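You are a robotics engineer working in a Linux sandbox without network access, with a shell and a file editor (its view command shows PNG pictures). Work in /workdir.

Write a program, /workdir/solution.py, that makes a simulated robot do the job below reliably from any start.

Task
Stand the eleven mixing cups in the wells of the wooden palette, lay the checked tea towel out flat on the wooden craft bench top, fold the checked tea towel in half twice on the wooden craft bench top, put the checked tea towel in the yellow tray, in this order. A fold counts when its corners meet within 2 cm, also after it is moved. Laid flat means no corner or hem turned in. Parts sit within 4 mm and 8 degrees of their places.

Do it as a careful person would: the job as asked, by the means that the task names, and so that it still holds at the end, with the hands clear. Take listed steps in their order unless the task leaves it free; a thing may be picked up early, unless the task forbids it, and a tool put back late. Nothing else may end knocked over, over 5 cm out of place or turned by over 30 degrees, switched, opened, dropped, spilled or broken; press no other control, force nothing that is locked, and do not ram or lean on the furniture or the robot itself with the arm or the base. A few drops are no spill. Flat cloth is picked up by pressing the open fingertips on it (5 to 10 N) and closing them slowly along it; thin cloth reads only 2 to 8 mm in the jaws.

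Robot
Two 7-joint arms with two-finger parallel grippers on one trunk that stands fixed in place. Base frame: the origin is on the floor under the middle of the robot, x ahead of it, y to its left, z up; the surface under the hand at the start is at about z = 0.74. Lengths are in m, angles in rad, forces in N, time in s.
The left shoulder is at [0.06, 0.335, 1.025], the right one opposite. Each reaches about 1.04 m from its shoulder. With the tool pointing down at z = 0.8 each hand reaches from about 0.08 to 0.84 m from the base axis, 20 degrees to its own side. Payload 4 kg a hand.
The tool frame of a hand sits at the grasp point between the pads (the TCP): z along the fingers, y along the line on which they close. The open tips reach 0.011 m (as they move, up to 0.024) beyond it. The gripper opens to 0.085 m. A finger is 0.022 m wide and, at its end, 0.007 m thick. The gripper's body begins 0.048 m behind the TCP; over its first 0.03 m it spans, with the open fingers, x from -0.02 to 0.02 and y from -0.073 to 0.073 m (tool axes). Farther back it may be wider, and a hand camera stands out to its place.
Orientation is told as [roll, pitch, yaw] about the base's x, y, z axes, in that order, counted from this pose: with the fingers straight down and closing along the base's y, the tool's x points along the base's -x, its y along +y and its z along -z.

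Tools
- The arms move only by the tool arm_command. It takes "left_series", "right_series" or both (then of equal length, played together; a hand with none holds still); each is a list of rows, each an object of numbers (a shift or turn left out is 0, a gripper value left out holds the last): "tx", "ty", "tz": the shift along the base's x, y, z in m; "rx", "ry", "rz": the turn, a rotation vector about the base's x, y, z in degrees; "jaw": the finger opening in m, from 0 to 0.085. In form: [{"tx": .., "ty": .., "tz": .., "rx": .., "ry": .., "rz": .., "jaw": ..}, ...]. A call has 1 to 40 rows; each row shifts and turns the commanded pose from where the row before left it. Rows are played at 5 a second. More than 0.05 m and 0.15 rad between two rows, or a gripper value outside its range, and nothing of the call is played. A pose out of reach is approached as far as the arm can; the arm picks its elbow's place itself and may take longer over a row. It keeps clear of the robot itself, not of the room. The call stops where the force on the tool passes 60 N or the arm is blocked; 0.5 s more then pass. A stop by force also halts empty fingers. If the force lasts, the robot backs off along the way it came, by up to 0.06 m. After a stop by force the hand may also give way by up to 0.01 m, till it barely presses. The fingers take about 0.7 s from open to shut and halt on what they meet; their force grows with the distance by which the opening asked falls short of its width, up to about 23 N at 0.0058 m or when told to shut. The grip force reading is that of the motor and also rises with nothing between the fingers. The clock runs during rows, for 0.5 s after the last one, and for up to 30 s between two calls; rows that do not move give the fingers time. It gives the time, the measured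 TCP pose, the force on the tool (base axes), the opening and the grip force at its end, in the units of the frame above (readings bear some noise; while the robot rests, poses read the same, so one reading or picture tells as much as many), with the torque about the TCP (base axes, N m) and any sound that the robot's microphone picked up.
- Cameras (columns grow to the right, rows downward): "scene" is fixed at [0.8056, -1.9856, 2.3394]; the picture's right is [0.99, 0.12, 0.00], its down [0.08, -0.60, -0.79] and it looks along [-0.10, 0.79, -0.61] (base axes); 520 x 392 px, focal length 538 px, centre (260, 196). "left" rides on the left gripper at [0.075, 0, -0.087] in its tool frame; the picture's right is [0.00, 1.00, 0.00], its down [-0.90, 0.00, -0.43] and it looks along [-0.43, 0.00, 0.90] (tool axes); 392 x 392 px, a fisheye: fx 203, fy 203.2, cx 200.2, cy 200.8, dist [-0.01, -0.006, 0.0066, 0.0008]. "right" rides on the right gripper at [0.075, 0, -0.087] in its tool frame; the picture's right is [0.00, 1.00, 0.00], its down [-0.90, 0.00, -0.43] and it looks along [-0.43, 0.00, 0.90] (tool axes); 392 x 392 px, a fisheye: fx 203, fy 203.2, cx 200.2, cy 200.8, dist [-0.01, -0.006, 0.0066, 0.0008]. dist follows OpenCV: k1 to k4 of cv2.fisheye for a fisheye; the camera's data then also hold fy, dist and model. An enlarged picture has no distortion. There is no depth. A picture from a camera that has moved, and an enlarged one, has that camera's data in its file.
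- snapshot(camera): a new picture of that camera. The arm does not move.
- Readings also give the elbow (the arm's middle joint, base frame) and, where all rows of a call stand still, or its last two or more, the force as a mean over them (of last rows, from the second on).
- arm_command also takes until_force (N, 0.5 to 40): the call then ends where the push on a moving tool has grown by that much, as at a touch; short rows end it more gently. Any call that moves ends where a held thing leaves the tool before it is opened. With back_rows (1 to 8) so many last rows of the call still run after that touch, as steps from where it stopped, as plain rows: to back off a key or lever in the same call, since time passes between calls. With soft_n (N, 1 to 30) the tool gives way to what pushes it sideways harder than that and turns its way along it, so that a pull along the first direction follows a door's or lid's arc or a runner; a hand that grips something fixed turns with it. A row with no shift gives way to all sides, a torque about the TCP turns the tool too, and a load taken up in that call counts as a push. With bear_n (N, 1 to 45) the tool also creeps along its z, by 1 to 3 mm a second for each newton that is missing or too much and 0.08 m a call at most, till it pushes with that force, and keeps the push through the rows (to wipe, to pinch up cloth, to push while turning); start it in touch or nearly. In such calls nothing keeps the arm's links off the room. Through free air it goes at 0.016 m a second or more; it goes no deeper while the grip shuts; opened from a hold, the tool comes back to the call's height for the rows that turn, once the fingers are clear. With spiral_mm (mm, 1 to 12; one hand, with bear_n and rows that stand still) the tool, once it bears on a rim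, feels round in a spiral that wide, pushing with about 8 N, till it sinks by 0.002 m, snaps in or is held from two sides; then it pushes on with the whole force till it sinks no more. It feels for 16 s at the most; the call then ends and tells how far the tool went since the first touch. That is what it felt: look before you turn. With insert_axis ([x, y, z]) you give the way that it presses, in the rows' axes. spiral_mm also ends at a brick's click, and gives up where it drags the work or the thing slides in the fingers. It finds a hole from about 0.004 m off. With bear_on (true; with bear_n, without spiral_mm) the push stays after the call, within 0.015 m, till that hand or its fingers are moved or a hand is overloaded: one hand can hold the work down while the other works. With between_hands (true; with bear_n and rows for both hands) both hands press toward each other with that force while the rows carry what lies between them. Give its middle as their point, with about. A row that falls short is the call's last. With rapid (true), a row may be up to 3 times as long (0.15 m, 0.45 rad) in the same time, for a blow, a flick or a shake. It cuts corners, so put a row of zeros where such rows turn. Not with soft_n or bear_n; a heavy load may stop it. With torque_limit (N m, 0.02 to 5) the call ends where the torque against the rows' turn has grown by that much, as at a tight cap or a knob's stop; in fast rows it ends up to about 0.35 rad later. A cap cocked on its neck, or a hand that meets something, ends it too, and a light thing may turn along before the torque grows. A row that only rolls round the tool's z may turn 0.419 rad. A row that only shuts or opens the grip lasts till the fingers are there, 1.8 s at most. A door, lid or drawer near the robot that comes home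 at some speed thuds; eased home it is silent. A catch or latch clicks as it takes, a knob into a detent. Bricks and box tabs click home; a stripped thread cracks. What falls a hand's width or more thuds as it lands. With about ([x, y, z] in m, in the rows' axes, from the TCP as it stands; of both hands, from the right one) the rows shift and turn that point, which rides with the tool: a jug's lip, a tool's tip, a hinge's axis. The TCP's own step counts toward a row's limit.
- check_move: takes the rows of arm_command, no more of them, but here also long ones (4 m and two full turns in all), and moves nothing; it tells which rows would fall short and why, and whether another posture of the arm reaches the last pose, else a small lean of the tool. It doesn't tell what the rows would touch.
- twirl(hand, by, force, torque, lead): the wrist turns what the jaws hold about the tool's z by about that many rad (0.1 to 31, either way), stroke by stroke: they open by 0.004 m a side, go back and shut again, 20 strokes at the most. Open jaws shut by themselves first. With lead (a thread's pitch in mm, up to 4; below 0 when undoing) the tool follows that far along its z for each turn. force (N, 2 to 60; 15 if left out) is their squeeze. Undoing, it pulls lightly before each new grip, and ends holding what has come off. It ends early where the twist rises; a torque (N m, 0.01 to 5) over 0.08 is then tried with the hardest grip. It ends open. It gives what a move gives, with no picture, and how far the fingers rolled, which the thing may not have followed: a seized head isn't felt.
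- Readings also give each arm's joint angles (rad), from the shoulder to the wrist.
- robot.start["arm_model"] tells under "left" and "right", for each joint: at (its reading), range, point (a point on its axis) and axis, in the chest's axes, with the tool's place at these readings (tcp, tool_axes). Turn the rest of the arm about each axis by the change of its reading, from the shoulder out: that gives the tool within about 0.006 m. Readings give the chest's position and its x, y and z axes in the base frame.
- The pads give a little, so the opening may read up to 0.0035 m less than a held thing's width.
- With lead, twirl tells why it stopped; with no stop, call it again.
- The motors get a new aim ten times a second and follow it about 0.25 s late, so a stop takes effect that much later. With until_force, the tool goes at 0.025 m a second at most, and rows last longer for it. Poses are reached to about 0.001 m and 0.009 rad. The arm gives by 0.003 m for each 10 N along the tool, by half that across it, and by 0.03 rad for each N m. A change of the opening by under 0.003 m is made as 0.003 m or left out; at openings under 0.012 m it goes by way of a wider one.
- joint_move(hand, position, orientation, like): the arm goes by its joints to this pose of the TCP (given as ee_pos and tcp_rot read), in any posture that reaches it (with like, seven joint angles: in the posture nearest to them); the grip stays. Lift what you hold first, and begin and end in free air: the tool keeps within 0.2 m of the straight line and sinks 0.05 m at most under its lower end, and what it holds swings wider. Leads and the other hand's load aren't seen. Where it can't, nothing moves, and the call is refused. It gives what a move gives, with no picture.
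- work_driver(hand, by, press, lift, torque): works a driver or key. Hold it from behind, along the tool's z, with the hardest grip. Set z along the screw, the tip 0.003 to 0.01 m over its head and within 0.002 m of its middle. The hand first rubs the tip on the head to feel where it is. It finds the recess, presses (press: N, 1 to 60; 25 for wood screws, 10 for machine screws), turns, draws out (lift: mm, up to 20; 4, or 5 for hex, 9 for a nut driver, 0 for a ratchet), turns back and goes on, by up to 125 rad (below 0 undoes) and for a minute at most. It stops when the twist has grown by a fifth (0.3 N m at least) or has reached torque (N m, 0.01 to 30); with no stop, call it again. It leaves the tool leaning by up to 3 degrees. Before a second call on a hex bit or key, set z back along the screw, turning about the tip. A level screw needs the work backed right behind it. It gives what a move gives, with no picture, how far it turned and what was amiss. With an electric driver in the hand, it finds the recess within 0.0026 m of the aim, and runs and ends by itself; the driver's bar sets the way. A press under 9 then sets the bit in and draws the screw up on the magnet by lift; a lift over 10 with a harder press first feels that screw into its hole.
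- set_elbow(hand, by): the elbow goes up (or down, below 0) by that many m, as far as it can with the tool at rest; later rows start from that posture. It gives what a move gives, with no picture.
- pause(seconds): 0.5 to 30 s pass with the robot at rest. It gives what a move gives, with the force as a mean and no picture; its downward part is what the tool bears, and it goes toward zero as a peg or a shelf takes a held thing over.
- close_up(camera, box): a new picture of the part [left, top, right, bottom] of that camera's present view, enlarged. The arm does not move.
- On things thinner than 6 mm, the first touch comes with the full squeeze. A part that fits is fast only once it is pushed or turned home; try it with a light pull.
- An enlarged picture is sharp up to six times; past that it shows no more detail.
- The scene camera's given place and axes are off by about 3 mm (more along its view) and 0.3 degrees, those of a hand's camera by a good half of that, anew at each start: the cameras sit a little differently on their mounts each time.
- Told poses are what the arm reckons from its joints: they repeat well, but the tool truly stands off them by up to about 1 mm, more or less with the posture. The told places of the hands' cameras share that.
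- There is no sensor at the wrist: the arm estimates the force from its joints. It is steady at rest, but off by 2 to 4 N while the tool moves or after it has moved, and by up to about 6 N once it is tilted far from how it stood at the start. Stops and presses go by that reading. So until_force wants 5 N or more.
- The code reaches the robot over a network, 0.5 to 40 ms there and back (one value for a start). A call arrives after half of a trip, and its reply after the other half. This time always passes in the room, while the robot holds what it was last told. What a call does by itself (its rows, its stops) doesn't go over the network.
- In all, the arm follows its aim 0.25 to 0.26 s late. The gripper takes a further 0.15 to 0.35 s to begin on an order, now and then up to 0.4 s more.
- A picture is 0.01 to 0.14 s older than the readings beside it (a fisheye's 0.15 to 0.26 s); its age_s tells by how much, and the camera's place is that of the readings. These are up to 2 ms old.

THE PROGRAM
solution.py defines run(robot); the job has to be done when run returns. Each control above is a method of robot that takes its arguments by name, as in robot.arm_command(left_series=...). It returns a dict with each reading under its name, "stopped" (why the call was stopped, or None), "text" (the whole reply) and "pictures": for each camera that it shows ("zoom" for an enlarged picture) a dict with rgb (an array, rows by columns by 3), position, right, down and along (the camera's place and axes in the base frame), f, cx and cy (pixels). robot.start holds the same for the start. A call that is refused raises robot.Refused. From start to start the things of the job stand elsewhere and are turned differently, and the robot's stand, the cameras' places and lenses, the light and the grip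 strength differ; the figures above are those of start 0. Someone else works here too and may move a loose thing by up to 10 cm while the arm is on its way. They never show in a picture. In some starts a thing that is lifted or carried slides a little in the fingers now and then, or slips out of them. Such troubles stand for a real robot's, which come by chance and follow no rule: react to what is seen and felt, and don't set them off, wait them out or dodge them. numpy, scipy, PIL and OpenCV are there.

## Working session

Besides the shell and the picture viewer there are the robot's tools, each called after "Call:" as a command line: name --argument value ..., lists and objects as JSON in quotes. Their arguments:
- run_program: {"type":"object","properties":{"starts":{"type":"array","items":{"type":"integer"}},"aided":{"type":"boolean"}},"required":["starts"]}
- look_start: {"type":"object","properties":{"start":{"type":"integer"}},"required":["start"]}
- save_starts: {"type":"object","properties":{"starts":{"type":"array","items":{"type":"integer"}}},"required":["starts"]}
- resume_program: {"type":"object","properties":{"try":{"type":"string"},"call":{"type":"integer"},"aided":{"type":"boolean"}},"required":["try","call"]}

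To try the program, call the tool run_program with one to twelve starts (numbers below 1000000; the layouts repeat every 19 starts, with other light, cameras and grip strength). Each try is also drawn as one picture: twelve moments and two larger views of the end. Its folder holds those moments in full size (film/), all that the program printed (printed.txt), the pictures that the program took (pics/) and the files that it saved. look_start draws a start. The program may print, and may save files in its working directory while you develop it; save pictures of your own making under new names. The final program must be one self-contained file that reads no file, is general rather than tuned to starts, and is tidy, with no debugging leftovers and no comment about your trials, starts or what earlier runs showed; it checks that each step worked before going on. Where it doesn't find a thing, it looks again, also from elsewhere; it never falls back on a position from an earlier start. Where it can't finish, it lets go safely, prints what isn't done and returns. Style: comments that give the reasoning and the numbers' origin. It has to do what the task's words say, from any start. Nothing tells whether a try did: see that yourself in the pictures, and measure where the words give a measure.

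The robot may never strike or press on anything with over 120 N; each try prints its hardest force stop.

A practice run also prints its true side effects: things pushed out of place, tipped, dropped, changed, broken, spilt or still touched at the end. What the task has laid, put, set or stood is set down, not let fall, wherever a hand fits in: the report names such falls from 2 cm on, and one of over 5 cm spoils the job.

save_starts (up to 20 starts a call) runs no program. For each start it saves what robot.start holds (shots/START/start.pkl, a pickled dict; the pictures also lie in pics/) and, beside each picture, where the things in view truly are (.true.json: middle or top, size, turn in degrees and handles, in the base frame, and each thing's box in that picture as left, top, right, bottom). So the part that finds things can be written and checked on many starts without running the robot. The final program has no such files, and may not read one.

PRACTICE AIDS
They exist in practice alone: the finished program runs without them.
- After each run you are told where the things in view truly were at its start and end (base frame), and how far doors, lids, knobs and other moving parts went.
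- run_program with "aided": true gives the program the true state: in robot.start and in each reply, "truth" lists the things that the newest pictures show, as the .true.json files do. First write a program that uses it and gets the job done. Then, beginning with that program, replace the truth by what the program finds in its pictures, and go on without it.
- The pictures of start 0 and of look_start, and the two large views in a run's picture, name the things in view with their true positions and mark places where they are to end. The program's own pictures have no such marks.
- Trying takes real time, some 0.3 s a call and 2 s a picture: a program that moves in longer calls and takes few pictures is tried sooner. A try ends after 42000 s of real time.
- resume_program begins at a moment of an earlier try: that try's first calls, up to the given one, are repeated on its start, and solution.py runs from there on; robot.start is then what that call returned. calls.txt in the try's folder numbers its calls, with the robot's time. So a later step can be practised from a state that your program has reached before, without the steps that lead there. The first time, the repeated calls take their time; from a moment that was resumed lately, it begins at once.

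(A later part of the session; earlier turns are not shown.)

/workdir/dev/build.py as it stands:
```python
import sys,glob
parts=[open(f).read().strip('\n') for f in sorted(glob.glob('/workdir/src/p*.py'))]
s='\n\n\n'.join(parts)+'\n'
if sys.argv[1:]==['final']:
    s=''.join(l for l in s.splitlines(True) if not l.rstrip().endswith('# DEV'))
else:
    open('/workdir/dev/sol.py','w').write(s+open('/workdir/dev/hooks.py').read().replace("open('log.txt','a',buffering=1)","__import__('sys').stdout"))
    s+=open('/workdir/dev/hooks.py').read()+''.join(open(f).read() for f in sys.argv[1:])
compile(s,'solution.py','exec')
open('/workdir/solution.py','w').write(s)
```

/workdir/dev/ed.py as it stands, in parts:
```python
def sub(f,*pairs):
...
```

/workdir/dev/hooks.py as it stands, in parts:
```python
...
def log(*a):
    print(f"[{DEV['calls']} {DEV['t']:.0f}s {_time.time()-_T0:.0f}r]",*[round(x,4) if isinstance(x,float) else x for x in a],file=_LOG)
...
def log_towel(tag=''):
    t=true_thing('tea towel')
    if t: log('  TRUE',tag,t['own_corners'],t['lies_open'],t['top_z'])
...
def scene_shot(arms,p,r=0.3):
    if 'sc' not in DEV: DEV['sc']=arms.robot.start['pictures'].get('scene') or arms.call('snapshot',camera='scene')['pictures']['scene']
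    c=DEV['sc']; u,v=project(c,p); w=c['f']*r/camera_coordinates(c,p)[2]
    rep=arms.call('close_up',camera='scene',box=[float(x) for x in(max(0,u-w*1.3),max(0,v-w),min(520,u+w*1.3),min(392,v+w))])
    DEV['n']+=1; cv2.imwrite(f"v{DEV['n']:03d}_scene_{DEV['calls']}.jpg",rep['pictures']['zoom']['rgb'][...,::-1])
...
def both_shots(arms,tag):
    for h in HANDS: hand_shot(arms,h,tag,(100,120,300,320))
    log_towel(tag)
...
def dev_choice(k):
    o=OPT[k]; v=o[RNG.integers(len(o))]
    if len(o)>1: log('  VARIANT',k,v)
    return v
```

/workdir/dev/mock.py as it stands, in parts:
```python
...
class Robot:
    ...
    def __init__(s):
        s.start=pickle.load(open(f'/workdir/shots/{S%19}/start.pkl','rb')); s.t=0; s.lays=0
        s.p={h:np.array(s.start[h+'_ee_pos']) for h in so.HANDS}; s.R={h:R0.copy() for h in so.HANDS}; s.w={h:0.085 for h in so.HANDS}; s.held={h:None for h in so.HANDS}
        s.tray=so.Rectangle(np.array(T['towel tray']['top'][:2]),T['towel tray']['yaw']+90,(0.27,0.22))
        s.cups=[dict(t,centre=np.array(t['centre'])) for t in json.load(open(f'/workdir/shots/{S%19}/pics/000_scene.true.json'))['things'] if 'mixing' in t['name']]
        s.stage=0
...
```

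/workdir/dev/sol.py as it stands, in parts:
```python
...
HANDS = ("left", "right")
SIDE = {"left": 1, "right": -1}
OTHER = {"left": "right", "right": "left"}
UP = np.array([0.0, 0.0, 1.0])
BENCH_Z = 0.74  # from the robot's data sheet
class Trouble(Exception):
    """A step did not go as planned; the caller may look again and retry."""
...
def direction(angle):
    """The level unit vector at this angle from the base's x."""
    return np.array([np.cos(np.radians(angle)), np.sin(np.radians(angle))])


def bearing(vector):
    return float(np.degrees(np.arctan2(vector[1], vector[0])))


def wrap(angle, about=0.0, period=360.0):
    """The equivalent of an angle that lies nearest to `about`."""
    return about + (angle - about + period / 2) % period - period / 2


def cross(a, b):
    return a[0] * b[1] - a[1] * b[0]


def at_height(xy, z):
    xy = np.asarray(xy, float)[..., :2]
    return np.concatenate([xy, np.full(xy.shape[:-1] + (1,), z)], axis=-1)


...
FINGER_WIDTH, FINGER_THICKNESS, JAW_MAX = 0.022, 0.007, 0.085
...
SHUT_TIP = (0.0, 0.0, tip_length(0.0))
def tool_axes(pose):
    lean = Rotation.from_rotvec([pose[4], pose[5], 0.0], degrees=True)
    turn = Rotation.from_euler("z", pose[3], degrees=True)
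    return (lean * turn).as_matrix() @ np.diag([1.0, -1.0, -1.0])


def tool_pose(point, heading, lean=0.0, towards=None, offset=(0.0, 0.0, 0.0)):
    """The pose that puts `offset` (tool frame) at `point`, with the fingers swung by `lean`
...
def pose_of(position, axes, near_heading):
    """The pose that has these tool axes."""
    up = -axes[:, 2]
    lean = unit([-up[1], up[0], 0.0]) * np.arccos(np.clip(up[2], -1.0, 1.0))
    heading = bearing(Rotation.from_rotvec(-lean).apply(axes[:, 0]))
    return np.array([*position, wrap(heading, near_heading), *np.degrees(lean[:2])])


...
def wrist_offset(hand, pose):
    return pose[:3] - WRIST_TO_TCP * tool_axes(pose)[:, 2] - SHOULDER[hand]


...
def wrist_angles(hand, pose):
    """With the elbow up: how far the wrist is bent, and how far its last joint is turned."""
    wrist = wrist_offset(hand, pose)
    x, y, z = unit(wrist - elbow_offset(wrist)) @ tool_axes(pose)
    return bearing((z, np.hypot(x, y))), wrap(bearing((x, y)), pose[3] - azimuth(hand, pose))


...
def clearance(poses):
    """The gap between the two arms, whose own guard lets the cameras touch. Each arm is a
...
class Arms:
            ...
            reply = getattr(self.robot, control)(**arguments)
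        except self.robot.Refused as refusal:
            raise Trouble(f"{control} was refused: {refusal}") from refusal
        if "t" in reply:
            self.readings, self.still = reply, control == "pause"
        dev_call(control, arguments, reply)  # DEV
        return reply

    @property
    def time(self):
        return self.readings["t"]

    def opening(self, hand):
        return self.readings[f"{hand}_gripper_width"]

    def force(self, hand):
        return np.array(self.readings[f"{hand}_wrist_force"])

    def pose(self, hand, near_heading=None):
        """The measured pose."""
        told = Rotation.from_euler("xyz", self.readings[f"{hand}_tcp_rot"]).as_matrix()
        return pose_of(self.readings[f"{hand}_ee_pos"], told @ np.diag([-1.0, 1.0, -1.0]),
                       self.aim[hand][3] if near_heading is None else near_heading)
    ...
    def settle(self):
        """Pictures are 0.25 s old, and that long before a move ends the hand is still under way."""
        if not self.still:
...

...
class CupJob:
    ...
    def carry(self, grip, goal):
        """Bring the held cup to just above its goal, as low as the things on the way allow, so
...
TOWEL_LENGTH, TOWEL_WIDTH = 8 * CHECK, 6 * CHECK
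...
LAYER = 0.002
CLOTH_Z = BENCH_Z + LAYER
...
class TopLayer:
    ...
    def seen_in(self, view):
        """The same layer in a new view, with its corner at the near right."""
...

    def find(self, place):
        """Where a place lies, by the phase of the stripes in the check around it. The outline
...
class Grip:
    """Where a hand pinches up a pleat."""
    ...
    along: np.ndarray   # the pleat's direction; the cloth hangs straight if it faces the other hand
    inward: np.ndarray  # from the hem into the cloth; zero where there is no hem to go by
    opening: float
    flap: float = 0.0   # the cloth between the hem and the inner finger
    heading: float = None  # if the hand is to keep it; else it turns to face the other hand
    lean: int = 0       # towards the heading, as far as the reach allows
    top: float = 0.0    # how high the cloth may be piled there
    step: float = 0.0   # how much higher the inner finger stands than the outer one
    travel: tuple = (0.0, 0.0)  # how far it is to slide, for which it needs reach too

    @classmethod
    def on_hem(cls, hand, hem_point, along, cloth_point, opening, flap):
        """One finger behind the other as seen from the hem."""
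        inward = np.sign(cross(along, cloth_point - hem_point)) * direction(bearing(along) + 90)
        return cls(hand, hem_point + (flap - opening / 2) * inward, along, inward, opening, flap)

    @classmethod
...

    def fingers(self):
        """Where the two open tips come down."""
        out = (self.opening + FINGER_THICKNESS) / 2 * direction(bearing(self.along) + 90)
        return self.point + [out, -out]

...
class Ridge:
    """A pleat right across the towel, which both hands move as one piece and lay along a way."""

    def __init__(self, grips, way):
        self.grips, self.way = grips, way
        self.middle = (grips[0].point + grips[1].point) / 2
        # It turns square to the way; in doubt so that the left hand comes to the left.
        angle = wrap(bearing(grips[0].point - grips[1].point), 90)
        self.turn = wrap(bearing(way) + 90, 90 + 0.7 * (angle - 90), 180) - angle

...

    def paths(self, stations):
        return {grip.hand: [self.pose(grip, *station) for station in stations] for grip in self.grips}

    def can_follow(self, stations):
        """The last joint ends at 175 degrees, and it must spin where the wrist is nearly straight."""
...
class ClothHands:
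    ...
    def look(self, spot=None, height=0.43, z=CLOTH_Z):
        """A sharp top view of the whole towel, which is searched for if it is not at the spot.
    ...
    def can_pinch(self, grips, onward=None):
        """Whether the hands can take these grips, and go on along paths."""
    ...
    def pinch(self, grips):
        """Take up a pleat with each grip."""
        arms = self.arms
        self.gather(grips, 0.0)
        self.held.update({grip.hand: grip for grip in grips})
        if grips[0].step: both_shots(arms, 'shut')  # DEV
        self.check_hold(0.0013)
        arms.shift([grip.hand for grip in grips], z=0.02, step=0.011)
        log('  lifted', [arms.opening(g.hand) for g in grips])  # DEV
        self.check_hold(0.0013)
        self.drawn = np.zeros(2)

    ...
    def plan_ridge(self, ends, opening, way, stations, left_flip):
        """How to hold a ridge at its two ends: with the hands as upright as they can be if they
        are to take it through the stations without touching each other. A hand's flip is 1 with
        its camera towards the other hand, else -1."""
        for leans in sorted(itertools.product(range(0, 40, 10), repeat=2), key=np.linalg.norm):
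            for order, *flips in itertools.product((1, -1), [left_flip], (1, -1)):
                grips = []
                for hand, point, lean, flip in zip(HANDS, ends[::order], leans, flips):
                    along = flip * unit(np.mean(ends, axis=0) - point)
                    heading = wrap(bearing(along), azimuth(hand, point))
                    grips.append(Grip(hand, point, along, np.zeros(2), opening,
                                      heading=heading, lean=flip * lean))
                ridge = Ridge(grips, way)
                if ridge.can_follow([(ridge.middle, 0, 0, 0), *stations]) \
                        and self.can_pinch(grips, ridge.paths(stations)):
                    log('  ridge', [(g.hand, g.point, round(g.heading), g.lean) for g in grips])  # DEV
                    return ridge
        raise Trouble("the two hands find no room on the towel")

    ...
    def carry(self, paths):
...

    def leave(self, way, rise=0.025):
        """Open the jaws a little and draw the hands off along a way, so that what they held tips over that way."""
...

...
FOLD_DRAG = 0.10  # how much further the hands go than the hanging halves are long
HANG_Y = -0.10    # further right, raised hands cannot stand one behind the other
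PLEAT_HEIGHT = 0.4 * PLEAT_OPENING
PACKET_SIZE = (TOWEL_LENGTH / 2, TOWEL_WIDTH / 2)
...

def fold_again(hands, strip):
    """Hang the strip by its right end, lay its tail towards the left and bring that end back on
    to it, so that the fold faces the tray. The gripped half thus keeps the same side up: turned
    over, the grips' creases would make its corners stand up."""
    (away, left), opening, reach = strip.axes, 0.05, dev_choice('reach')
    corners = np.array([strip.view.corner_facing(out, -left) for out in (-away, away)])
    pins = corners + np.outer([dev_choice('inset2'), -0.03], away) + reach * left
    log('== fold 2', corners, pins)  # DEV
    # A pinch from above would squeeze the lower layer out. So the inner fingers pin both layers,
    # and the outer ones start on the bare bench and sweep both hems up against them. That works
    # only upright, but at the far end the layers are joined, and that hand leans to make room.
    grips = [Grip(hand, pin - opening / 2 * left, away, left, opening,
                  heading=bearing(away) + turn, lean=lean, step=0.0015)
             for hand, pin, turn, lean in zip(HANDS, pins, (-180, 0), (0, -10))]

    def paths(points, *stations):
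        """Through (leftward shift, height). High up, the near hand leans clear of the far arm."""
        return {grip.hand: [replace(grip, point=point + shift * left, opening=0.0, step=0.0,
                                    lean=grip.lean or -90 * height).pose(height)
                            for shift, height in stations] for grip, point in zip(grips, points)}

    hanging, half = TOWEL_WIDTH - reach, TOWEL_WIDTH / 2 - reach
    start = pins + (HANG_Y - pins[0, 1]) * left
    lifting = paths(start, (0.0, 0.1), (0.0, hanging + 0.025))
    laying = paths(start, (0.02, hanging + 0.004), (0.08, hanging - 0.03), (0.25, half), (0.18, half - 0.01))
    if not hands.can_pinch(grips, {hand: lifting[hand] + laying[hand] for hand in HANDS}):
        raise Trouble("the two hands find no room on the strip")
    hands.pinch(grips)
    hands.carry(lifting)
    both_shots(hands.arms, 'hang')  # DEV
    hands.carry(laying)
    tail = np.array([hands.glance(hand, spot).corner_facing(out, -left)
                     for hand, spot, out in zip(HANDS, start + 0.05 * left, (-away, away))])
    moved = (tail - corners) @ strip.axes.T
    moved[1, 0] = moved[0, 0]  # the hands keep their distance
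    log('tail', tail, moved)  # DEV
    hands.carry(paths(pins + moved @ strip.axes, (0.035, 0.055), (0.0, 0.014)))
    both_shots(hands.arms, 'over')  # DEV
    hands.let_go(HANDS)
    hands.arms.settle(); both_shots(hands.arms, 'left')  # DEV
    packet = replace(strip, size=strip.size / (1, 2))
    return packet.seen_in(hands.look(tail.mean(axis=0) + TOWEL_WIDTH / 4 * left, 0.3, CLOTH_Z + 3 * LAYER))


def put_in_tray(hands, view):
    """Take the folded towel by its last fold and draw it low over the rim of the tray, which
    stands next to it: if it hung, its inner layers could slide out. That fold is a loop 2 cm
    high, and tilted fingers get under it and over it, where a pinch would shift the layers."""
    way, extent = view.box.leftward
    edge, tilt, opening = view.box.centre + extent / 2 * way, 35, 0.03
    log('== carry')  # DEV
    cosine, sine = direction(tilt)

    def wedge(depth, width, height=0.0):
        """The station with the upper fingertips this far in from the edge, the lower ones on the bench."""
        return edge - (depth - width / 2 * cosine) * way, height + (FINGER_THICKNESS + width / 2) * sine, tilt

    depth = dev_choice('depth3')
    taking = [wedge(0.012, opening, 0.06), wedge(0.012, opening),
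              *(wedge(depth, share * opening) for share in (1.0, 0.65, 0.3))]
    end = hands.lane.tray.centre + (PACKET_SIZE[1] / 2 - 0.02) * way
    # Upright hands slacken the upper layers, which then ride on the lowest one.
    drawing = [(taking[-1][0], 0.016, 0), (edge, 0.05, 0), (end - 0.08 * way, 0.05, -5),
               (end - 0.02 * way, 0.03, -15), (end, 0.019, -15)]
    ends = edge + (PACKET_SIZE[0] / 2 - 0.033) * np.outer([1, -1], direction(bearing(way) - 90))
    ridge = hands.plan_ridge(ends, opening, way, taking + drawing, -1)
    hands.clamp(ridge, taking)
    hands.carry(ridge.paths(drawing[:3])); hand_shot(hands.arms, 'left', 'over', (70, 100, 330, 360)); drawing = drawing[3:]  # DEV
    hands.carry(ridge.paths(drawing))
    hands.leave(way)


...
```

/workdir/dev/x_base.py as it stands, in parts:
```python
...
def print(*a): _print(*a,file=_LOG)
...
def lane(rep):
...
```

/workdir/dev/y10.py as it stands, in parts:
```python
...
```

View /workdir/view/m.jpg

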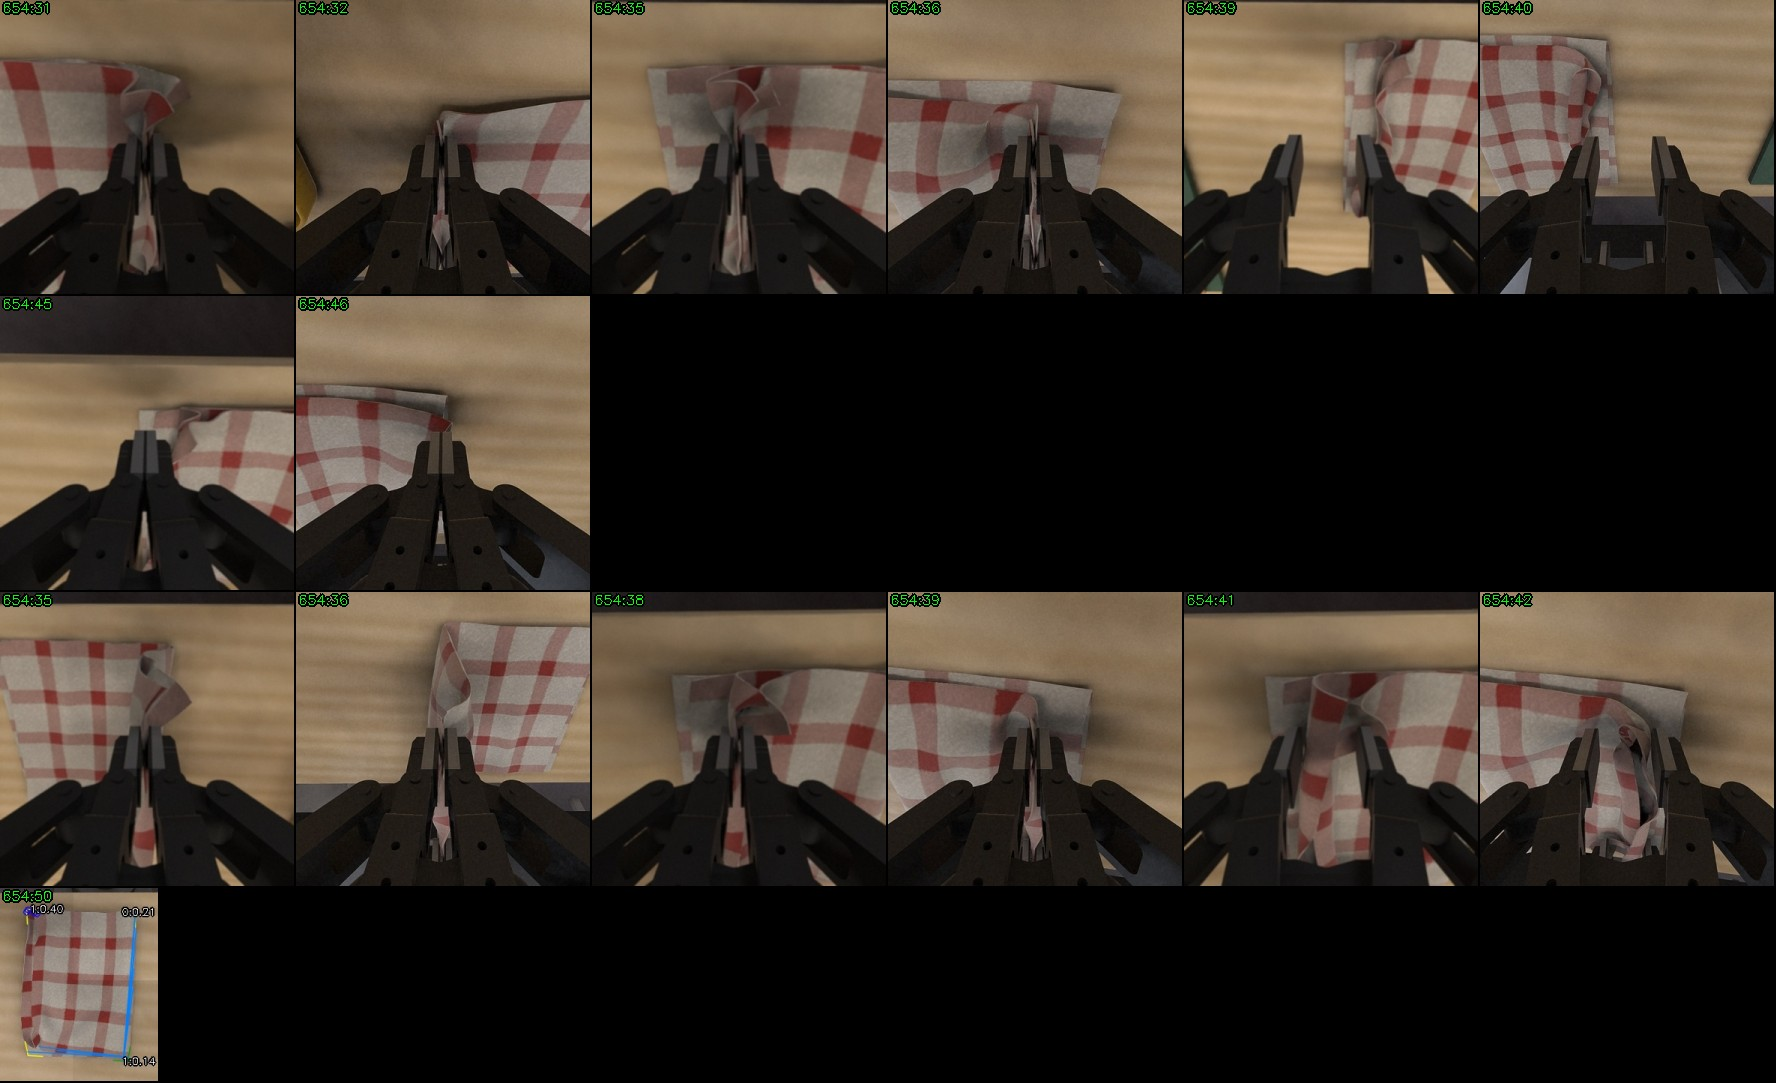

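```bash
cd /workdir && cp -r src src_bak14 && cat dev/ed.py && grep -n "OPT" -A6 dev/hooks.py | head -40 && cat dev/mock.py | head -60
```

```text
def sub(f,*pairs):
    import glob
    f=glob.glob('/workdir/src/'+f+'*')[0] if not f.startswith('dev') else '/workdir/'+f; s=open(f).read()
    for a,b in zip(pairs[::2],pairs[1::2]):
        if isinstance(a,tuple):
            assert s.count(a[0])==1,(f,a[0],s.count(a[0])); i=s.index(a[0]); j=s.index(a[1],i+1) if a[1] else len(s); s=s[:i]+b+s[j:]
        else:
            assert s.count(a)==1,(f,a,s.count(a)); s=s.replace(a,b)
    open(f,'w').write(s)
66:OPT=dict(reach=[0.037],inset2=[0.048],step=[0.0015],w2=[0.064,0.07],tilt3=[35],depth3=[0.03,0.04],lay=[0,2],tipw=[0.04,0.055],tilt1=[20],tilt2=[25])
67-def dev_choice(k):
68:    o=OPT[k]; v=o[RNG.integers(len(o))]
69-    if len(o)>1: log('  VARIANT',k,v)
70-    return v
# smoke test: python3 dev/mock.py START [flat|heap]  (runs /workdir/solution.py on a crude kinematic mock)
import sys,os,pickle,numpy as np,cv2,shutil
from scipy.spatial.transform import Rotation as Rot
sys.path[:0]=['/workdir','/workdir/dev']; import kin,json
S=int(sys.argv[1]); MODE=sys.argv[2] if len(sys.argv)>2 else 'heap'
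d=f'/tmp/mock_start{S}'; shutil.rmtree(d,ignore_errors=True); os.makedirs(d); os.chdir(d)
import solution as so
T=kin.layout(S%19); B=np.array(T['cup board']['centre'][:2]); R0=np.diag([-1.,1,-1])
class Robot:
    class Refused(Exception): pass
    def __init__(s):
        s.start=pickle.load(open(f'/workdir/shots/{S%19}/start.pkl','rb')); s.t=0; s.lays=0
        s.p={h:np.array(s.start[h+'_ee_pos']) for h in so.HANDS}; s.R={h:R0.copy() for h in so.HANDS}; s.w={h:0.085 for h in so.HANDS}; s.held={h:None for h in so.HANDS}
        s.tray=so.Rectangle(np.array(T['towel tray']['top'][:2]),T['towel tray']['yaw']+90,(0.27,0.22))
        s.cups=[dict(t,centre=np.array(t['centre'])) for t in json.load(open(f'/workdir/shots/{S%19}/pics/000_scene.true.json'))['things'] if 'mixing' in t['name']]
        s.stage=0
    def towel(s):
        m=np.array([max(B[0]-0.16,0.38)+0.1434,B[1]+0.39]); L,W=0.3904,0.2928; q=np.array([0.372+L/4,max(B[1]+0.135+0.196,-0.025)])
        return [so.Rectangle(m-[0,0.15],40,(0.16,0.13)),so.Rectangle(m,40,(0.25,0.2)),so.Rectangle(m,0,(L,W)),so.Rectangle(m,92,(L,W)),so.Rectangle(q,92,(W,L/2)),so.Rectangle(q,92,(W,L/2)),so.Rectangle(q-[0,0.073],2,(L/2,W/2)),so.Rectangle(s.tray.centre,s.tray.angle,(L/2,W/2))][min(s.stage,7)]
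    def truth(s): return [dict(c,centre=c['centre'].tolist()) for c in s.cups]+[dict(name='wooden palette',centre=[B[0]+0.09,B[1],0.758],yaw=-90),dict(name='tea towel',own_corners=so.at_height(s.towel().corners,0.741).round(3).tolist(),lies_open=1,top_z=0.74)]
    def read(s):
        r=dict(t=s.t,stopped=None,text='',pictures={})
        for h in so.HANDS: r.update({h+'_ee_pos':s.p[h].tolist(),h+'_tcp_rot':Rot.from_matrix(s.R[h]@R0.T).as_euler('xyz').tolist(),h+'_gripper_width':s.w[h],h+'_wrist_force':[0,0,0],h+'_joint angles':[0]*7,h+'_elbow':(so.SHOULDER[h]+so.elbow_offset(s.p[h]-0.31*s.R[h][:,2]-so.SHOULDER[h])).tolist()})
        return r
    def pause(s,seconds): assert 0.5<=seconds<=30; s.t+=seconds; return s.read()
    def track(s,k):
        from t_elbow import chain
        if not hasattr(s,'q'): s.q={h:np.array([0,0.2,0,1.6,0,1.3,0.]) for h in so.HANDS}
        p={h:s.p[h].copy() for h in so.HANDS}; R=dict(s.R); cl=9; m={h:[0,0,9,0,0,-9] for h in so.HANDS}
        for i in range(max(len(v) for q,v in k.items() if 'series' in q)):
            balls=[]
            for h in so.HANDS:
                r=k.get(h+'_series',[{}]*40)[i]; p[h]=p[h]+[r.get(q,0) for q in('tx','ty','tz')]; R[h]=Rot.from_rotvec(np.radians([r.get(q,0) for q in('rx','ry','rz')])).as_matrix()@R[h]
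                for _ in range(5):
                    a,b,P,A=chain(h,s.q[h]); s.q[h]=s.q[h]+np.linalg.pinv(np.vstack([np.cross(A,a-P).T,A.T]))@np.r_[p[h]-a,Rot.from_matrix(R[h]@b.T).as_rotvec()]
                w=p[h]-0.31*R[h][:,2]; q=s.q[h]; J=[p[h]-0.05*R[h][:,2],w,P[3],so.SHOULDER[h]]; balls.append(np.vstack([p[h]+R[h]@[0.05,0,-0.1],*(np.linspace(a,b,12) for a,b in zip(J,J[1:]))]))
                o=m[h]; m[h]=[max(o[0],np.linalg.norm(w-so.SHOULDER[h])),max(o[1],abs(q[4])),min(o[2],q[5]),max(o[3],q[5]),max(o[4],abs(q[6])),max(o[5],P[3][1])]
            cl=min(cl,np.linalg.norm(balls[0][:,None]-balls[1],axis=-1).min()-0.09)
        print(so.DEV['calls']+1,'clear %.3f'%cl,*[f"| {h[0]} {(p[h]+0.024*R[h][:,2]).round(3)} span,q5,q6,q6,q7,ely {np.round(m[h],2)}" for h in so.HANDS if h+'_series' in k])
    def set_elbow(s,hand,by): print('SET_ELBOW',hand); return s.read()
    def check_move(s,**k): json.dumps(k); return dict(stopped=None)
    def joint_move(s,hand,position,orientation,like=None): s.p[hand]=np.array(position); s.R[hand]=Rot.from_euler('xyz',orientation).as_matrix()@R0; s.t+=7; return s.read()
    def arm_command(s,**k):
        if os.environ.get('KIN'): s.track(k)
        json.dumps(k); m=3 if k.get('rapid') else 1; n={len(v) for q,v in k.items() if 'series' in q}; assert len(n)==1 and 1<=max(n)<=40; s.t+=0.5+0.2*max(n); rel=False
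        for h in so.HANDS:
            for r in k.get(h+'_series',[]):
                dp=np.array([r.get(q,0) for q in('tx','ty','tz')]); dr=np.radians([r.get(q,0) for q in('rx','ry','rz')])
                assert np.linalg.norm(dp)<=0.05*m and np.linalg.norm(dr)<=0.15*m,r
                s.p[h]=s.p[h]+dp; s.R[h]=Rot.from_rotvec(dr).as_matrix()@s.R[h]; g=s.p[h]+s.R[h][:,2]*0.016
                if s.held[h]=='tray': s.tray.angle+=np.degrees(dr[2]); s.tray.centre=g[:2]+0.108*s.tray.leftward[0]
                elif isinstance(s.held[h],dict): s.held[h]['centre']=g-[0,0,0.005]
                if 'jaw' in r:
                    assert 0<=r['jaw']<=0.085
                    c=min(s.cups,key=lambda c:np.linalg.norm(c['centre']-g))
                    if s.held[h] is None:
                        s.w[h]=r['jaw']
                        if r['jaw']<0.033 and np.linalg.norm(c['centre']-g)<0.012: s.held[h]=c; s.w[h]=0.033
                        elif r["jaw"]<0.002 and g[2]<0.785: s.held[h]='tray' if abs(s.tray.outside(g))<0.01 else 'cloth'; s.w[h]=0.003
                    elif r['jaw']>s.w[h]:
```

```bash
cd /workdir && python3 - <<'EOF'
import sys; sys.path.insert(0,'dev')
from ed import sub
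sub('p7',
'''    travel: tuple = (0.0, 0.0)  # how far''','''    sway: float = 0.0   # how far the hand is to lean outwards once it has lifted the hem
    travel: tuple = (0.0, 0.0)  # how far''',
'''    def fingers(self):
        """Where the two open''','''    @property
    def shut(self):
        """Where the two tips meet."""
        return self.point + self.opening / 2 * self.inward

    def fingers(self):
        """Where the two open''',
('''    def __init__(self, grips, way):''','''    def paths(self, stations):'''),
'''    def __init__(self, grips, line, way):
        self.grips, self.way = grips, way
        self.middle = (grips[0].shut + grips[1].shut) / 2
        # Its line turns square to the way; in doubt so that the left hand comes to the left.
        angle = wrap(bearing(line), wrap(bearing(grips[0].point - grips[1].point), 90), 180)
        self.turn = wrap(bearing(way) + 90, 90 + 0.7 * (angle - 90), 180) - angle

    def pose(self, grip, middle, height, tilt=0.0, turned=1.0):
        """At a station: the middle between the fingertips, their height, how far the crest is
        tilted forwards, and how much of the turn is made."""
        turn = Rotation.from_euler("z", turned * self.turn, degrees=True)
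        roll, sway = Rotation.from_rotvec(np.cross(UP, at_height(
            [tilt * self.way, -turned * grip.sway * grip.inward], 0)), degrees=True)
        axes = (roll * turn * sway).as_matrix() @ tool_axes(tool_pose(np.zeros(3), grip.heading, grip.lean))
        corner = np.abs(axes[2, :2]) @ (FINGER_WIDTH / 2, FINGER_THICKNESS * bool(grip.sway))
        tip = at_height(middle, BENCH_Z + height + corner) + turn.apply(at_height(grip.shut - self.middle, 0))
        return pose_of(tip - axes @ SHUT_TIP, axes, grip.heading + turned * self.turn)

''',
'''                ridge = Ridge(grips, way)
''','''                ridge = Ridge(grips, ends[0] - ends[1], way)
''')
sub('p8',('def fold_again','def put_in_tray'),'''def fold_again(hands, strip):
    """Towards the tray."""
    view, (away, left), way = strip.view, strip.axes, direction(90)
    reach, tilt, offset = dev_choice('reach'), dev_choice('tilt2'), dev_choice('offset')
    u, v = strip.axes @ (view.edge - view.centre).T
    middle = np.percentile(v[np.abs(u - u.min() - 0.035) < 0.015], [20, 80]).mean() - offset
    hem = view.centre + np.percentile(u[np.abs(v - middle) < 0.012], 25) * away + middle * left
    crest = strip.find((TOWEL_LENGTH / 2 - 0.028, TOWEL_WIDTH / 2))
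    log('== fold 2', hem, crest, view.centre)  # DEV
    hanging = TOWEL_WIDTH / 2
    line = (hem + reach * away + crest) / 2
    end = np.array([line[0], max(hands.lane.right_y + 0.26, 0.0)])
    start = end - (hanging + FOLD_DRAG) * way
    lifting = [(line + (0.15 + 0.85 * share) * (start - line), hanging + 0.025, share * tilt, share)
               for share in np.linspace(0, 1, 5)]
    laying = [(point, height, tilt) for point, height in (
        (start + 0.02 * way, hanging), (start + 0.08 * way, hanging - 0.04),
        (end - 0.05 * way, 0.03), (end - 0.025 * way, 0.014), (end, 0.01))]

    def options():
        for sway, lean, near, turn in itertools.product((30, 20, 40), (0, -10, -20), HANDS, (-90, 90)):
            grips = [replace(Grip.on_hem(near, hem, left, view.centre, 0.05, reach), step=0.0015, sway=sway,
                             heading=bearing(away) + turn * SIDE[near]),
                     Grip(OTHER[near], crest, away, np.zeros(2), dev_choice('w2'), heading=bearing(away), lean=lean)]
            ridge = Ridge(grips[::SIDE[near]], away, way)
            if ridge.can_follow([(line, 0, 0, 0), *lifting, *laying]) \\
                    and hands.can_pinch(ridge.grips, ridge.paths(lifting + laying)):
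                log('  ridge', [(g.hand, g.point, round(g.heading), g.lean, g.sway) for g in grips])  # DEV
                yield ridge

    ridge = next(options(), None)
    if not ridge:
        raise Trouble("the two hands find no room on the strip")
    hands.pinch(ridge.grips)
    log_towel('lifted')  # DEV
    hands.carry(ridge.paths(lifting))
    hands.arms.settle(); both_shots(hands.arms, 'hang'); scene_shot(hands.arms, at_height(start, BENCH_Z + 0.09), 0.16)  # DEV
    hands.carry(ridge.paths(laying))
    hands.arms.settle(); both_shots(hands.arms, 'laid')  # DEV
    hands.leave(way)
    packet = replace(strip, size=strip.size / (1, 2))
    return packet.seen_in(hands.look(end - TOWEL_WIDTH / 4 * way, 0.3, CLOTH_Z + 3 * LAYER))


''',
'HANG_Y = -0.10    # further right, raised hands cannot stand one behind the other\n','')
sub('p7',"if grips[0].step: both_shots","if any(g.step for g in grips): both_shots")
sub('dev/hooks.py',"reach=[0.037],inset2=[0.048],step=[0.0015],w2=[0.064,0.07]","reach=[0.037],offset=[0.012],w2=[0.04]")
EOF
grep -n "def both_shots" -A6 dev/hooks.py; grep -n "def scene_shot" -A10 dev/hooks.py; python3 dev/build.py dev/y10.py && KIN=1 N=22 python3 dev/mock.py 654 exp 2>&1 | cut -c1-220 | tail -40
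```

```text
63:def both_shots(arms,tag):
64-    for h in HANDS: hand_shot(arms,h,tag,(100,120,300,320))
65-    log_towel(tag)
66-OPT=dict(reach=[0.037],offset=[0.012],w2=[0.04],tilt3=[35],depth3=[0.03,0.04],lay=[0,2],tipw=[0.04,0.055],tilt1=[20],tilt2=[25])
67-def dev_choice(k):
68-    o=OPT[k]; v=o[RNG.integers(len(o))]
69-    if len(o)>1: log('  VARIANT',k,v)
27:def scene_shot(arms,p,r=0.3):
28-    if 'sc' not in DEV: DEV['sc']=arms.robot.start['pictures'].get('scene') or arms.call('snapshot',camera='scene')['pictures']['scene']
29-    c=DEV['sc']; u,v=project(c,p); w=c['f']*r/camera_coordinates(c,p)[2]
30-    rep=arms.call('close_up',camera='scene',box=[float(x) for x in(max(0,u-w*1.3),max(0,v-w),min(520,u+w*1.3),min(392,v+w))])
31-    DEV['n']+=1; cv2.imwrite(f"v{DEV['n']:03d}_scene_{DEV['calls']}.jpg",rep['pictures']['zoom']['rgb'][...,::-1])
32-def hand_shot(arms,h,tag,box=(110,130,290,310)):
33-    rep=arms.call('close_up',camera=h,box=np.clip(box,0,392).tolist())
34-    DEV['n']+=1; cv2.imwrite(f"v{DEV['n']:03d}_{tag}_{DEV['calls']}.jpg",rep['pictures']['zoom']['rgb'][...,::-1])
35-def dev_towel(view,pictures,lane,tag='towel'):
36-    dump(tag,pictures=pictures,low=view.low,high=view.xy[-1,-1],edge_x=lane.edge_x); DEV['n']-=1
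37-    C=view.corners; t=true_thing('tea towel')
[10 17s 11r]   ridge [('left', array([ 0.4371, -0.0937]), 2, 10), ('right', array([ 0.6498, -0.0863]), 2, 0)]
[13 26s 11r] pinched [('left', array([ 0.4371, -0.0937]), 0.003, array([0, 0, 0]), 0.7682107491432243), ('right', array([ 0.6498, -0.0863]), 0.003, array([0, 0, 0]), 0.76
[14 27s 11r]   lifted [0.003, 0.003]
[15 33s 11r]   tips [array([0.2744, 0.0814, 0.956 ]), array([ 0.2744, -0.1314,  0.9542])] [0.003, 0.003]
[15 33s 11r]   TRUE carried [[0.697, -0.28, 0.741], [0.683, 0.11, 0.741], [0.39, 0.1, 0.741], [0.404, -0.29, 0.741]] 1 0.74
[16 37s 11r]   tips [array([0.5536, 0.0814, 0.7478]), array([ 0.5536, -0.1314,  0.746 ])] [0.003, 0.003]
[16 37s 11r]   TRUE carried [[0.697, -0.28, 0.741], [0.683, 0.11, 0.741], [0.39, 0.1, 0.741], [0.404, -0.29, 0.741]] 1 0.74
[25 47s 19r] look [([0.367, 0.117], 0, 0.05), ([0.377, -0.174], 1, 0.05), ([0.572, -0.167], 2, 0.06), ([0.561, 0.123], 1, 0.07)] hems [4.0, 6.0, 4.0, 6.0, 6.0, 4.0, 6.0, 
[25 47s 19r]   TRUE  [[0.572, -0.168, 0.741], [0.562, 0.125, 0.741], [0.367, 0.118, 0.741], [0.377, -0.175, 0.741]] 1 0.74
[25 47s 19r] RESULT [195. 195.] share 0.495 body [-1. -1.] box [ 0. -0.]
[25 47s 19r] True [1. 1.] {}
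[25 47s 19r] == fold 2 [ 0.373  -0.0403] [ 0.5243 -0.0232] [ 0.469  -0.0255]
[25 47s 20r] CRASH Traceback (most recent call last):
  File "/workdir/solution.py", line 2322, in run
    try: experiment(setup(robot))
         ~~~~~~~~~~^^^^^^^^^^^^^^
  File "/workdir/solution.py", line 2326, in experiment
    packet=fold_again(job.hands,strip); job.may_start_afresh=lambda:False; job.check_folds(packet)
  File "/workdir/solution.py", line 2062, in fold_again
    raise Trouble("the two hands find no room on the strip")
solution.Trouble: the two hands find no room on the strip

3 clear 0.342 | l [0.42  0.34  1.006] span,q5,q6,q6,q7,ely [0.51 0.02 1.24 1.39 1.58 0.34] | r [ 0.57  -0.161  1.059] span,q5,q6,q6,q7,ely [ 0.65  0.17  1.41  1.61  1.14 -0.3 ]
11 clear 0.040 | l [ 0.437 -0.094  0.83 ] span,q5,q6,q6,q7,ely [0.55 0.17 0.84 1.18 1.35 0.34] | r [ 0.65  -0.086  0.828] span,q5,q6,q6,q7,ely [ 0.65  0.16  1.22  1.57  1.02 -0.2 ]
12 clear 0.052 | l [ 0.437 -0.094  0.745] span,q5,q6,q6,q7,ely [0.55 0.14 0.66 0.78 1.06 0.09] | r [ 0.65  -0.086  0.743] span,q5,q6,q6,q7,ely [ 0.65  0.04  1.05  1.15  0.33 -0.19]
13 clear 0.070 | l [ 0.437 -0.094  0.745] span,q5,q6,q6,q7,ely [0.54 0.14 0.66 0.66 1.06 0.07] | r [ 0.65  -0.086  0.743] span,q5,q6,q6,q7,ely [ 0.64  0.04  1.05  1.05  0.33 -0.19]
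14 clear 0.063 | l [ 0.437 -0.094  0.765] span,q5,q6,q6,q7,ely [0.54 0.14 0.68 0.7  1.06 0.08] | r [ 0.65  -0.086  0.763] span,q5,q6,q6,q7,ely [ 0.64  0.04  1.07  1.09  0.33 -0.19]
15 clear 0.021 | l [0.274 0.081 0.956] span,q5,q6,q6,q7,ely [0.57 0.27 0.74 1.22 1.08 0.3 ] | r [ 0.274 -0.131  0.954] span,q5,q6,q6,q7,ely [ 0.66  0.25  1.11  1.45  1.95 -0.19]
16 clear 0.095 | l [0.553 0.081 0.747] span,q5,q6,q6,q7,ely [0.64 0.26 1.13 1.28 1.27 0.3 ] | r [ 0.553 -0.131  0.746] span,q5,q6,q6,q7,ely [ 0.64  0.36  1.26  1.39  1.92 -0.17]
17 clear 0.095 | l [0.553 0.081 0.747] span,q5,q6,q6,q7,ely [0.64 0.14 1.28 1.28 1.27 0.25] | r [ 0.553 -0.131  0.746] span,q5,q6,q6,q7,ely [ 0.64  0.36  1.39  1.39  1.69 -0.17]
18 clear 0.095 | l [0.613 0.081 0.837] span,q5,q6,q6,q7,ely [0.7  0.13 1.32 1.68 1.26 0.25] | r [ 0.613 -0.131  0.836] span,q5,q6,q6,q7,ely [ 0.71  0.36  1.43  1.78  1.77 -0.18]
19 clear 0.104 | l [0.42  0.34  1.006] span,q5,q6,q6,q7,ely [0.69 0.13 1.24 1.62 1.59 0.34] | r [ 0.472 -0.1    0.979] span,q5,q6,q6,q7,ely [ 0.7   0.34  1.27  1.74  1.64 -0.2 ]
mock time 46.60000000000001
```

```bash
cd /workdir && cat > dev/t_m.py <<'EOF'
import sys; sys.path.insert(0,'/workdir/dev')
from sol import *
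away,left=direction(0),direction(90); way=left
hem=np.array([0.372,-0.04]); crest=np.array([0.372+0.167,-0.028]); reach=.037; hanging=.146
for endy in (0.0,0.05):
 for tilt in (25,10):
  line=(hem+reach*away+crest)/2; end=np.array([line[0],endy]); start=end-(hanging+.1)*way
  st=[(line,0,0,0),(start,hanging+.025,tilt,1),(start+.08*way,hanging-.04,tilt),(end,.01,tilt)]
  res=[]
  for sway,lean,near,turn,fh in itertools.product((0,10,20,30,40),(10,0,-10,-20),HANDS,(-90,90),(0,)):
    g=[replace(Grip.on_hem(near,hem,left,crest,.05,reach),step=.0015,sway=sway,heading=turn*SIDE[near]),Grip(OTHER[near],crest,away,np.zeros(2),.04,heading=fh,lean=lean)]
    r=Ridge(g[::SIDE[near]],away,way); o=[]
    for s in st:
        P={x.hand:r.pose(x,*s) for x in g}; b,t=np.transpose([wrist_angles(h,p) for h,p in P.items()])
        o.append([b.min(),abs(t).max(),1000*clearance(P),1000*max(np.linalg.norm(wrist_offset(h,p)) for h,p in P.items())])
    o=np.array(o); m=min(o[:,0].min()-10,155-o[:,1].max(),o[:,2].min()-15,722-o[:,3].max())
    res.append((round(m),sway,lean,near,turn,o.T.round().astype(int).tolist()))
  print(endy,tilt)
  for x in sorted(res,reverse=True)[:4]: print('  ',x)
EOF
python3 dev/t_m.py
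```

```text
0.0 25
   (6, 40, -10, 'right', -90, [[33, 48, 48, 53], [50, 35, 32, 26], [45, 101, 101, 101], [650, 716, 655, 570]])
   (6, 30, -10, 'right', -90, [[33, 48, 47, 53], [50, 35, 20, 9], [45, 90, 90, 90], [650, 716, 655, 570]])
   (6, 20, -10, 'right', -90, [[33, 52, 50, 53], [50, 35, 20, 6], [45, 78, 78, 78], [650, 716, 655, 570]])
   (6, 10, -10, 'right', -90, [[33, 59, 56, 53], [50, 36, 26, 19], [45, 66, 66, 66], [650, 716, 655, 570]])
0.0 10
   (-1, 20, -10, 'left', -90, [[41, 54, 36, 9], [43, 18, 26, 48], [34, 15, 63, 78], [620, 615, 603, 670]])
   (-2, 10, -10, 'left', 90, [[41, 62, 43, 13], [137, 154, 151, 135], [34, 13, 45, 66], [620, 641, 603, 670]])
   (-2, 10, -10, 'left', -90, [[41, 62, 43, 13], [43, 26, 29, 45], [34, 13, 45, 66], [620, 641, 603, 670]])
   (-7, 40, 0, 'left', -90, [[41, 51, 39, 38], [43, 22, 40, 99], [8, 15, 80, 88], [571, 577, 553, 626]])
0.05 25
   (23, 40, -10, 'right', -90, [[33, 51, 51, 53], [50, 28, 25, 19], [45, 101, 101, 101], [650, 687, 630, 555]])
   (23, 30, -10, 'right', -90, [[33, 52, 51, 53], [50, 28, 14, 11], [45, 90, 90, 88], [650, 687, 630, 555]])
   (23, 20, -10, 'right', -90, [[33, 56, 54, 53], [50, 28, 14, 11], [45, 78, 78, 78], [650, 687, 630, 563]])
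   (23, 10, -10, 'right', -90, [[33, 63, 61, 53], [50, 33, 25, 20], [45, 66, 66, 66], [650, 687, 630, 595]])
0.05 10
   (19, 40, -10, 'left', -90, [[41, 46, 36, 43], [43, 25, 48, 109], [34, 37, 101, 101], [620, 611, 624, 701]])
   (16, 30, -10, 'left', -90, [[41, 45, 30, 26], [43, 23, 30, 101], [34, 35, 90, 90], [620, 611, 624, 701]])
   (0, 40, 0, 'right', -90, [[33, 37, 39, 40], [50, 44, 45, 40], [15, 88, 88, 88], [603, 703, 634, 530]])
   (0, 30, 0, 'right', -90, [[33, 36, 34, 40], [50, 44, 35, 20], [15, 77, 77, 77], [603, 703, 634, 530]])
```

```bash
cd /workdir && python3 - <<'EOF'
import sys; sys.path.insert(0,'dev')
from ed import sub
sub('p7',
"    sway: float = 0.0   # how far the hand is to lean outwards once it has lifted the hem\n","    sway: tuple = (0.0, 0.0)    # by how many degrees, and which way, the wrist swings once it has lifted\n",
"-turned * grip.sway * grip.inward]","np.multiply(turned, grip.sway)]",
"FINGER_THICKNESS * bool(grip.sway)","FINGER_THICKNESS * bool(grip.step)")
sub('p8',"itertools.product((30, 20, 40), (0, -10, -20), HANDS, (-90, 90))","itertools.product((30, 20, 40), (-10, -20), HANDS[::-1], (-90, 90))",
"step=0.0015, sway=sway,","step=0.0015, sway=-sway * away,",
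"heading=bearing(away), lean=lean)]","heading=bearing(away), lean=lean, sway=lean * away)]")
EOF
python3 dev/build.py dev/y10.py && KIN=1 N=22 python3 dev/mock.py 654 exp 2>&1 | cut -c1-200 | grep -v TRUE | tail -34
```

```text
[10 17s 12r]   ridge [('left', array([ 0.437 , -0.0937]), 2, 10), ('right', array([ 0.6498, -0.0862]), 2, 0)]
[13 26s 12r] pinched [('left', array([ 0.437 , -0.0937]), 0.003, array([0, 0, 0]), 0.7682107491432243), ('right', array([ 0.6498, -0.0862]), 0.003, array([0, 0, 0]), 0.76
[14 27s 12r]   lifted [0.003, 0.003]
[15 33s 12r]   tips [array([0.2744, 0.0814, 0.956 ]), array([ 0.2744, -0.1314,  0.9542])] [0.003, 0.003]
[16 37s 12r]   tips [array([0.5536, 0.0814, 0.7478]), array([ 0.5536, -0.1314,  0.746 ])] [0.003, 0.003]
[25 47s 21r] look [([0.367, 0.118], 0, 0.05), ([0.377, -0.174], 1, 0.05), ([0.572, -0.167], 2, 0.06), ([0.561, 0.123], 1, 0.07)] hems [4.0, 6.0, 4.0, 6.0, 6.0, 4.0, 4.0, 
[25 47s 21r] RESULT [195. 195.] share 0.496 body [-1. -1.] box [ 0. -0.]
[25 47s 21r] True [1. 1.] {}
[25 47s 21r] == fold 2 [ 0.3727 -0.0403] [ 0.5243 -0.0232] [ 0.469  -0.0255]
[25 47s 21r] CRASH Traceback (most recent call last):
  File "/workdir/solution.py", line 2322, in run
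    try: experiment(setup(robot))
         ~~~~~~~~~~^^^^^^^^^^^^^^
  File "/workdir/solution.py", line 2326, in experiment
    packet=fold_again(job.hands,strip); job.may_start_afresh=lambda:False; job.check_folds(packet)
  File "/workdir/solution.py", line 2062, in fold_again
    raise Trouble("the two hands find no room on the strip")
solution.Trouble: the two hands find no room on the strip

3 clear 0.342 | l [0.42  0.34  1.006] span,q5,q6,q6,q7,ely [0.51 0.02 1.24 1.39 1.58 0.34] | r [ 0.57  -0.161  1.059] span,q5,q6,q6,q7,ely [ 0.65  0.17  1.41  1.61  1.14 -0.3 ]
11 clear 0.040 | l [ 0.437 -0.094  0.83 ] span,q5,q6,q6,q7,ely [0.55 0.17 0.84 1.18 1.35 0.34] | r [ 0.65  -0.086  0.828] span,q5,q6,q6,q7,ely [ 0.65  0.16  1.22  1.57  1.02 -0.2 ]
12 clear 0.052 | l [ 0.437 -0.094  0.745] span,q5,q6,q6,q7,ely [0.55 0.14 0.66 0.78 1.06 0.09] | r [ 0.65  -0.086  0.743] span,q5,q6,q6,q7,ely [ 0.65  0.04  1.05  1.15  0.33 -0.19]
13 clear 0.070 | l [ 0.437 -0.094  0.745] span,q5,q6,q6,q7,ely [0.54 0.14 0.66 0.66 1.06 0.07] | r [ 0.65  -0.086  0.743] span,q5,q6,q6,q7,ely [ 0.64  0.04  1.05  1.05  0.33 -0.19]
14 clear 0.063 | l [ 0.437 -0.094  0.765] span,q5,q6,q6,q7,ely [0.54 0.14 0.68 0.7  1.06 0.08] | r [ 0.65  -0.086  0.763] span,q5,q6,q6,q7,ely [ 0.64  0.04  1.07  1.09  0.33 -0.19]
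15 clear 0.021 | l [0.274 0.081 0.956] span,q5,q6,q6,q7,ely [0.57 0.27 0.74 1.22 1.08 0.3 ] | r [ 0.274 -0.131  0.954] span,q5,q6,q6,q7,ely [ 0.66  0.25  1.11  1.45  1.95 -0.19]
16 clear 0.095 | l [0.553 0.081 0.747] span,q5,q6,q6,q7,ely [0.64 0.26 1.13 1.28 1.27 0.3 ] | r [ 0.553 -0.131  0.746] span,q5,q6,q6,q7,ely [ 0.64  0.36  1.26  1.39  1.92 -0.17]
17 clear 0.095 | l [0.553 0.081 0.747] span,q5,q6,q6,q7,ely [0.64 0.14 1.28 1.28 1.27 0.25] | r [ 0.553 -0.131  0.746] span,q5,q6,q6,q7,ely [ 0.64  0.36  1.39  1.39  1.69 -0.17]
18 clear 0.095 | l [0.613 0.081 0.837] span,q5,q6,q6,q7,ely [0.7  0.13 1.32 1.68 1.26 0.25] | r [ 0.613 -0.131  0.836] span,q5,q6,q6,q7,ely [ 0.71  0.36  1.43  1.78  1.77 -0.18]
19 clear 0.104 | l [0.42  0.34  1.006] span,q5,q6,q6,q7,ely [0.69 0.13 1.24 1.62 1.59 0.34] | r [ 0.472 -0.1    0.979] span,q5,q6,q6,q7,ely [ 0.7   0.34  1.27  1.74  1.64 -0.2 ]
mock time 46.60000000000001
```

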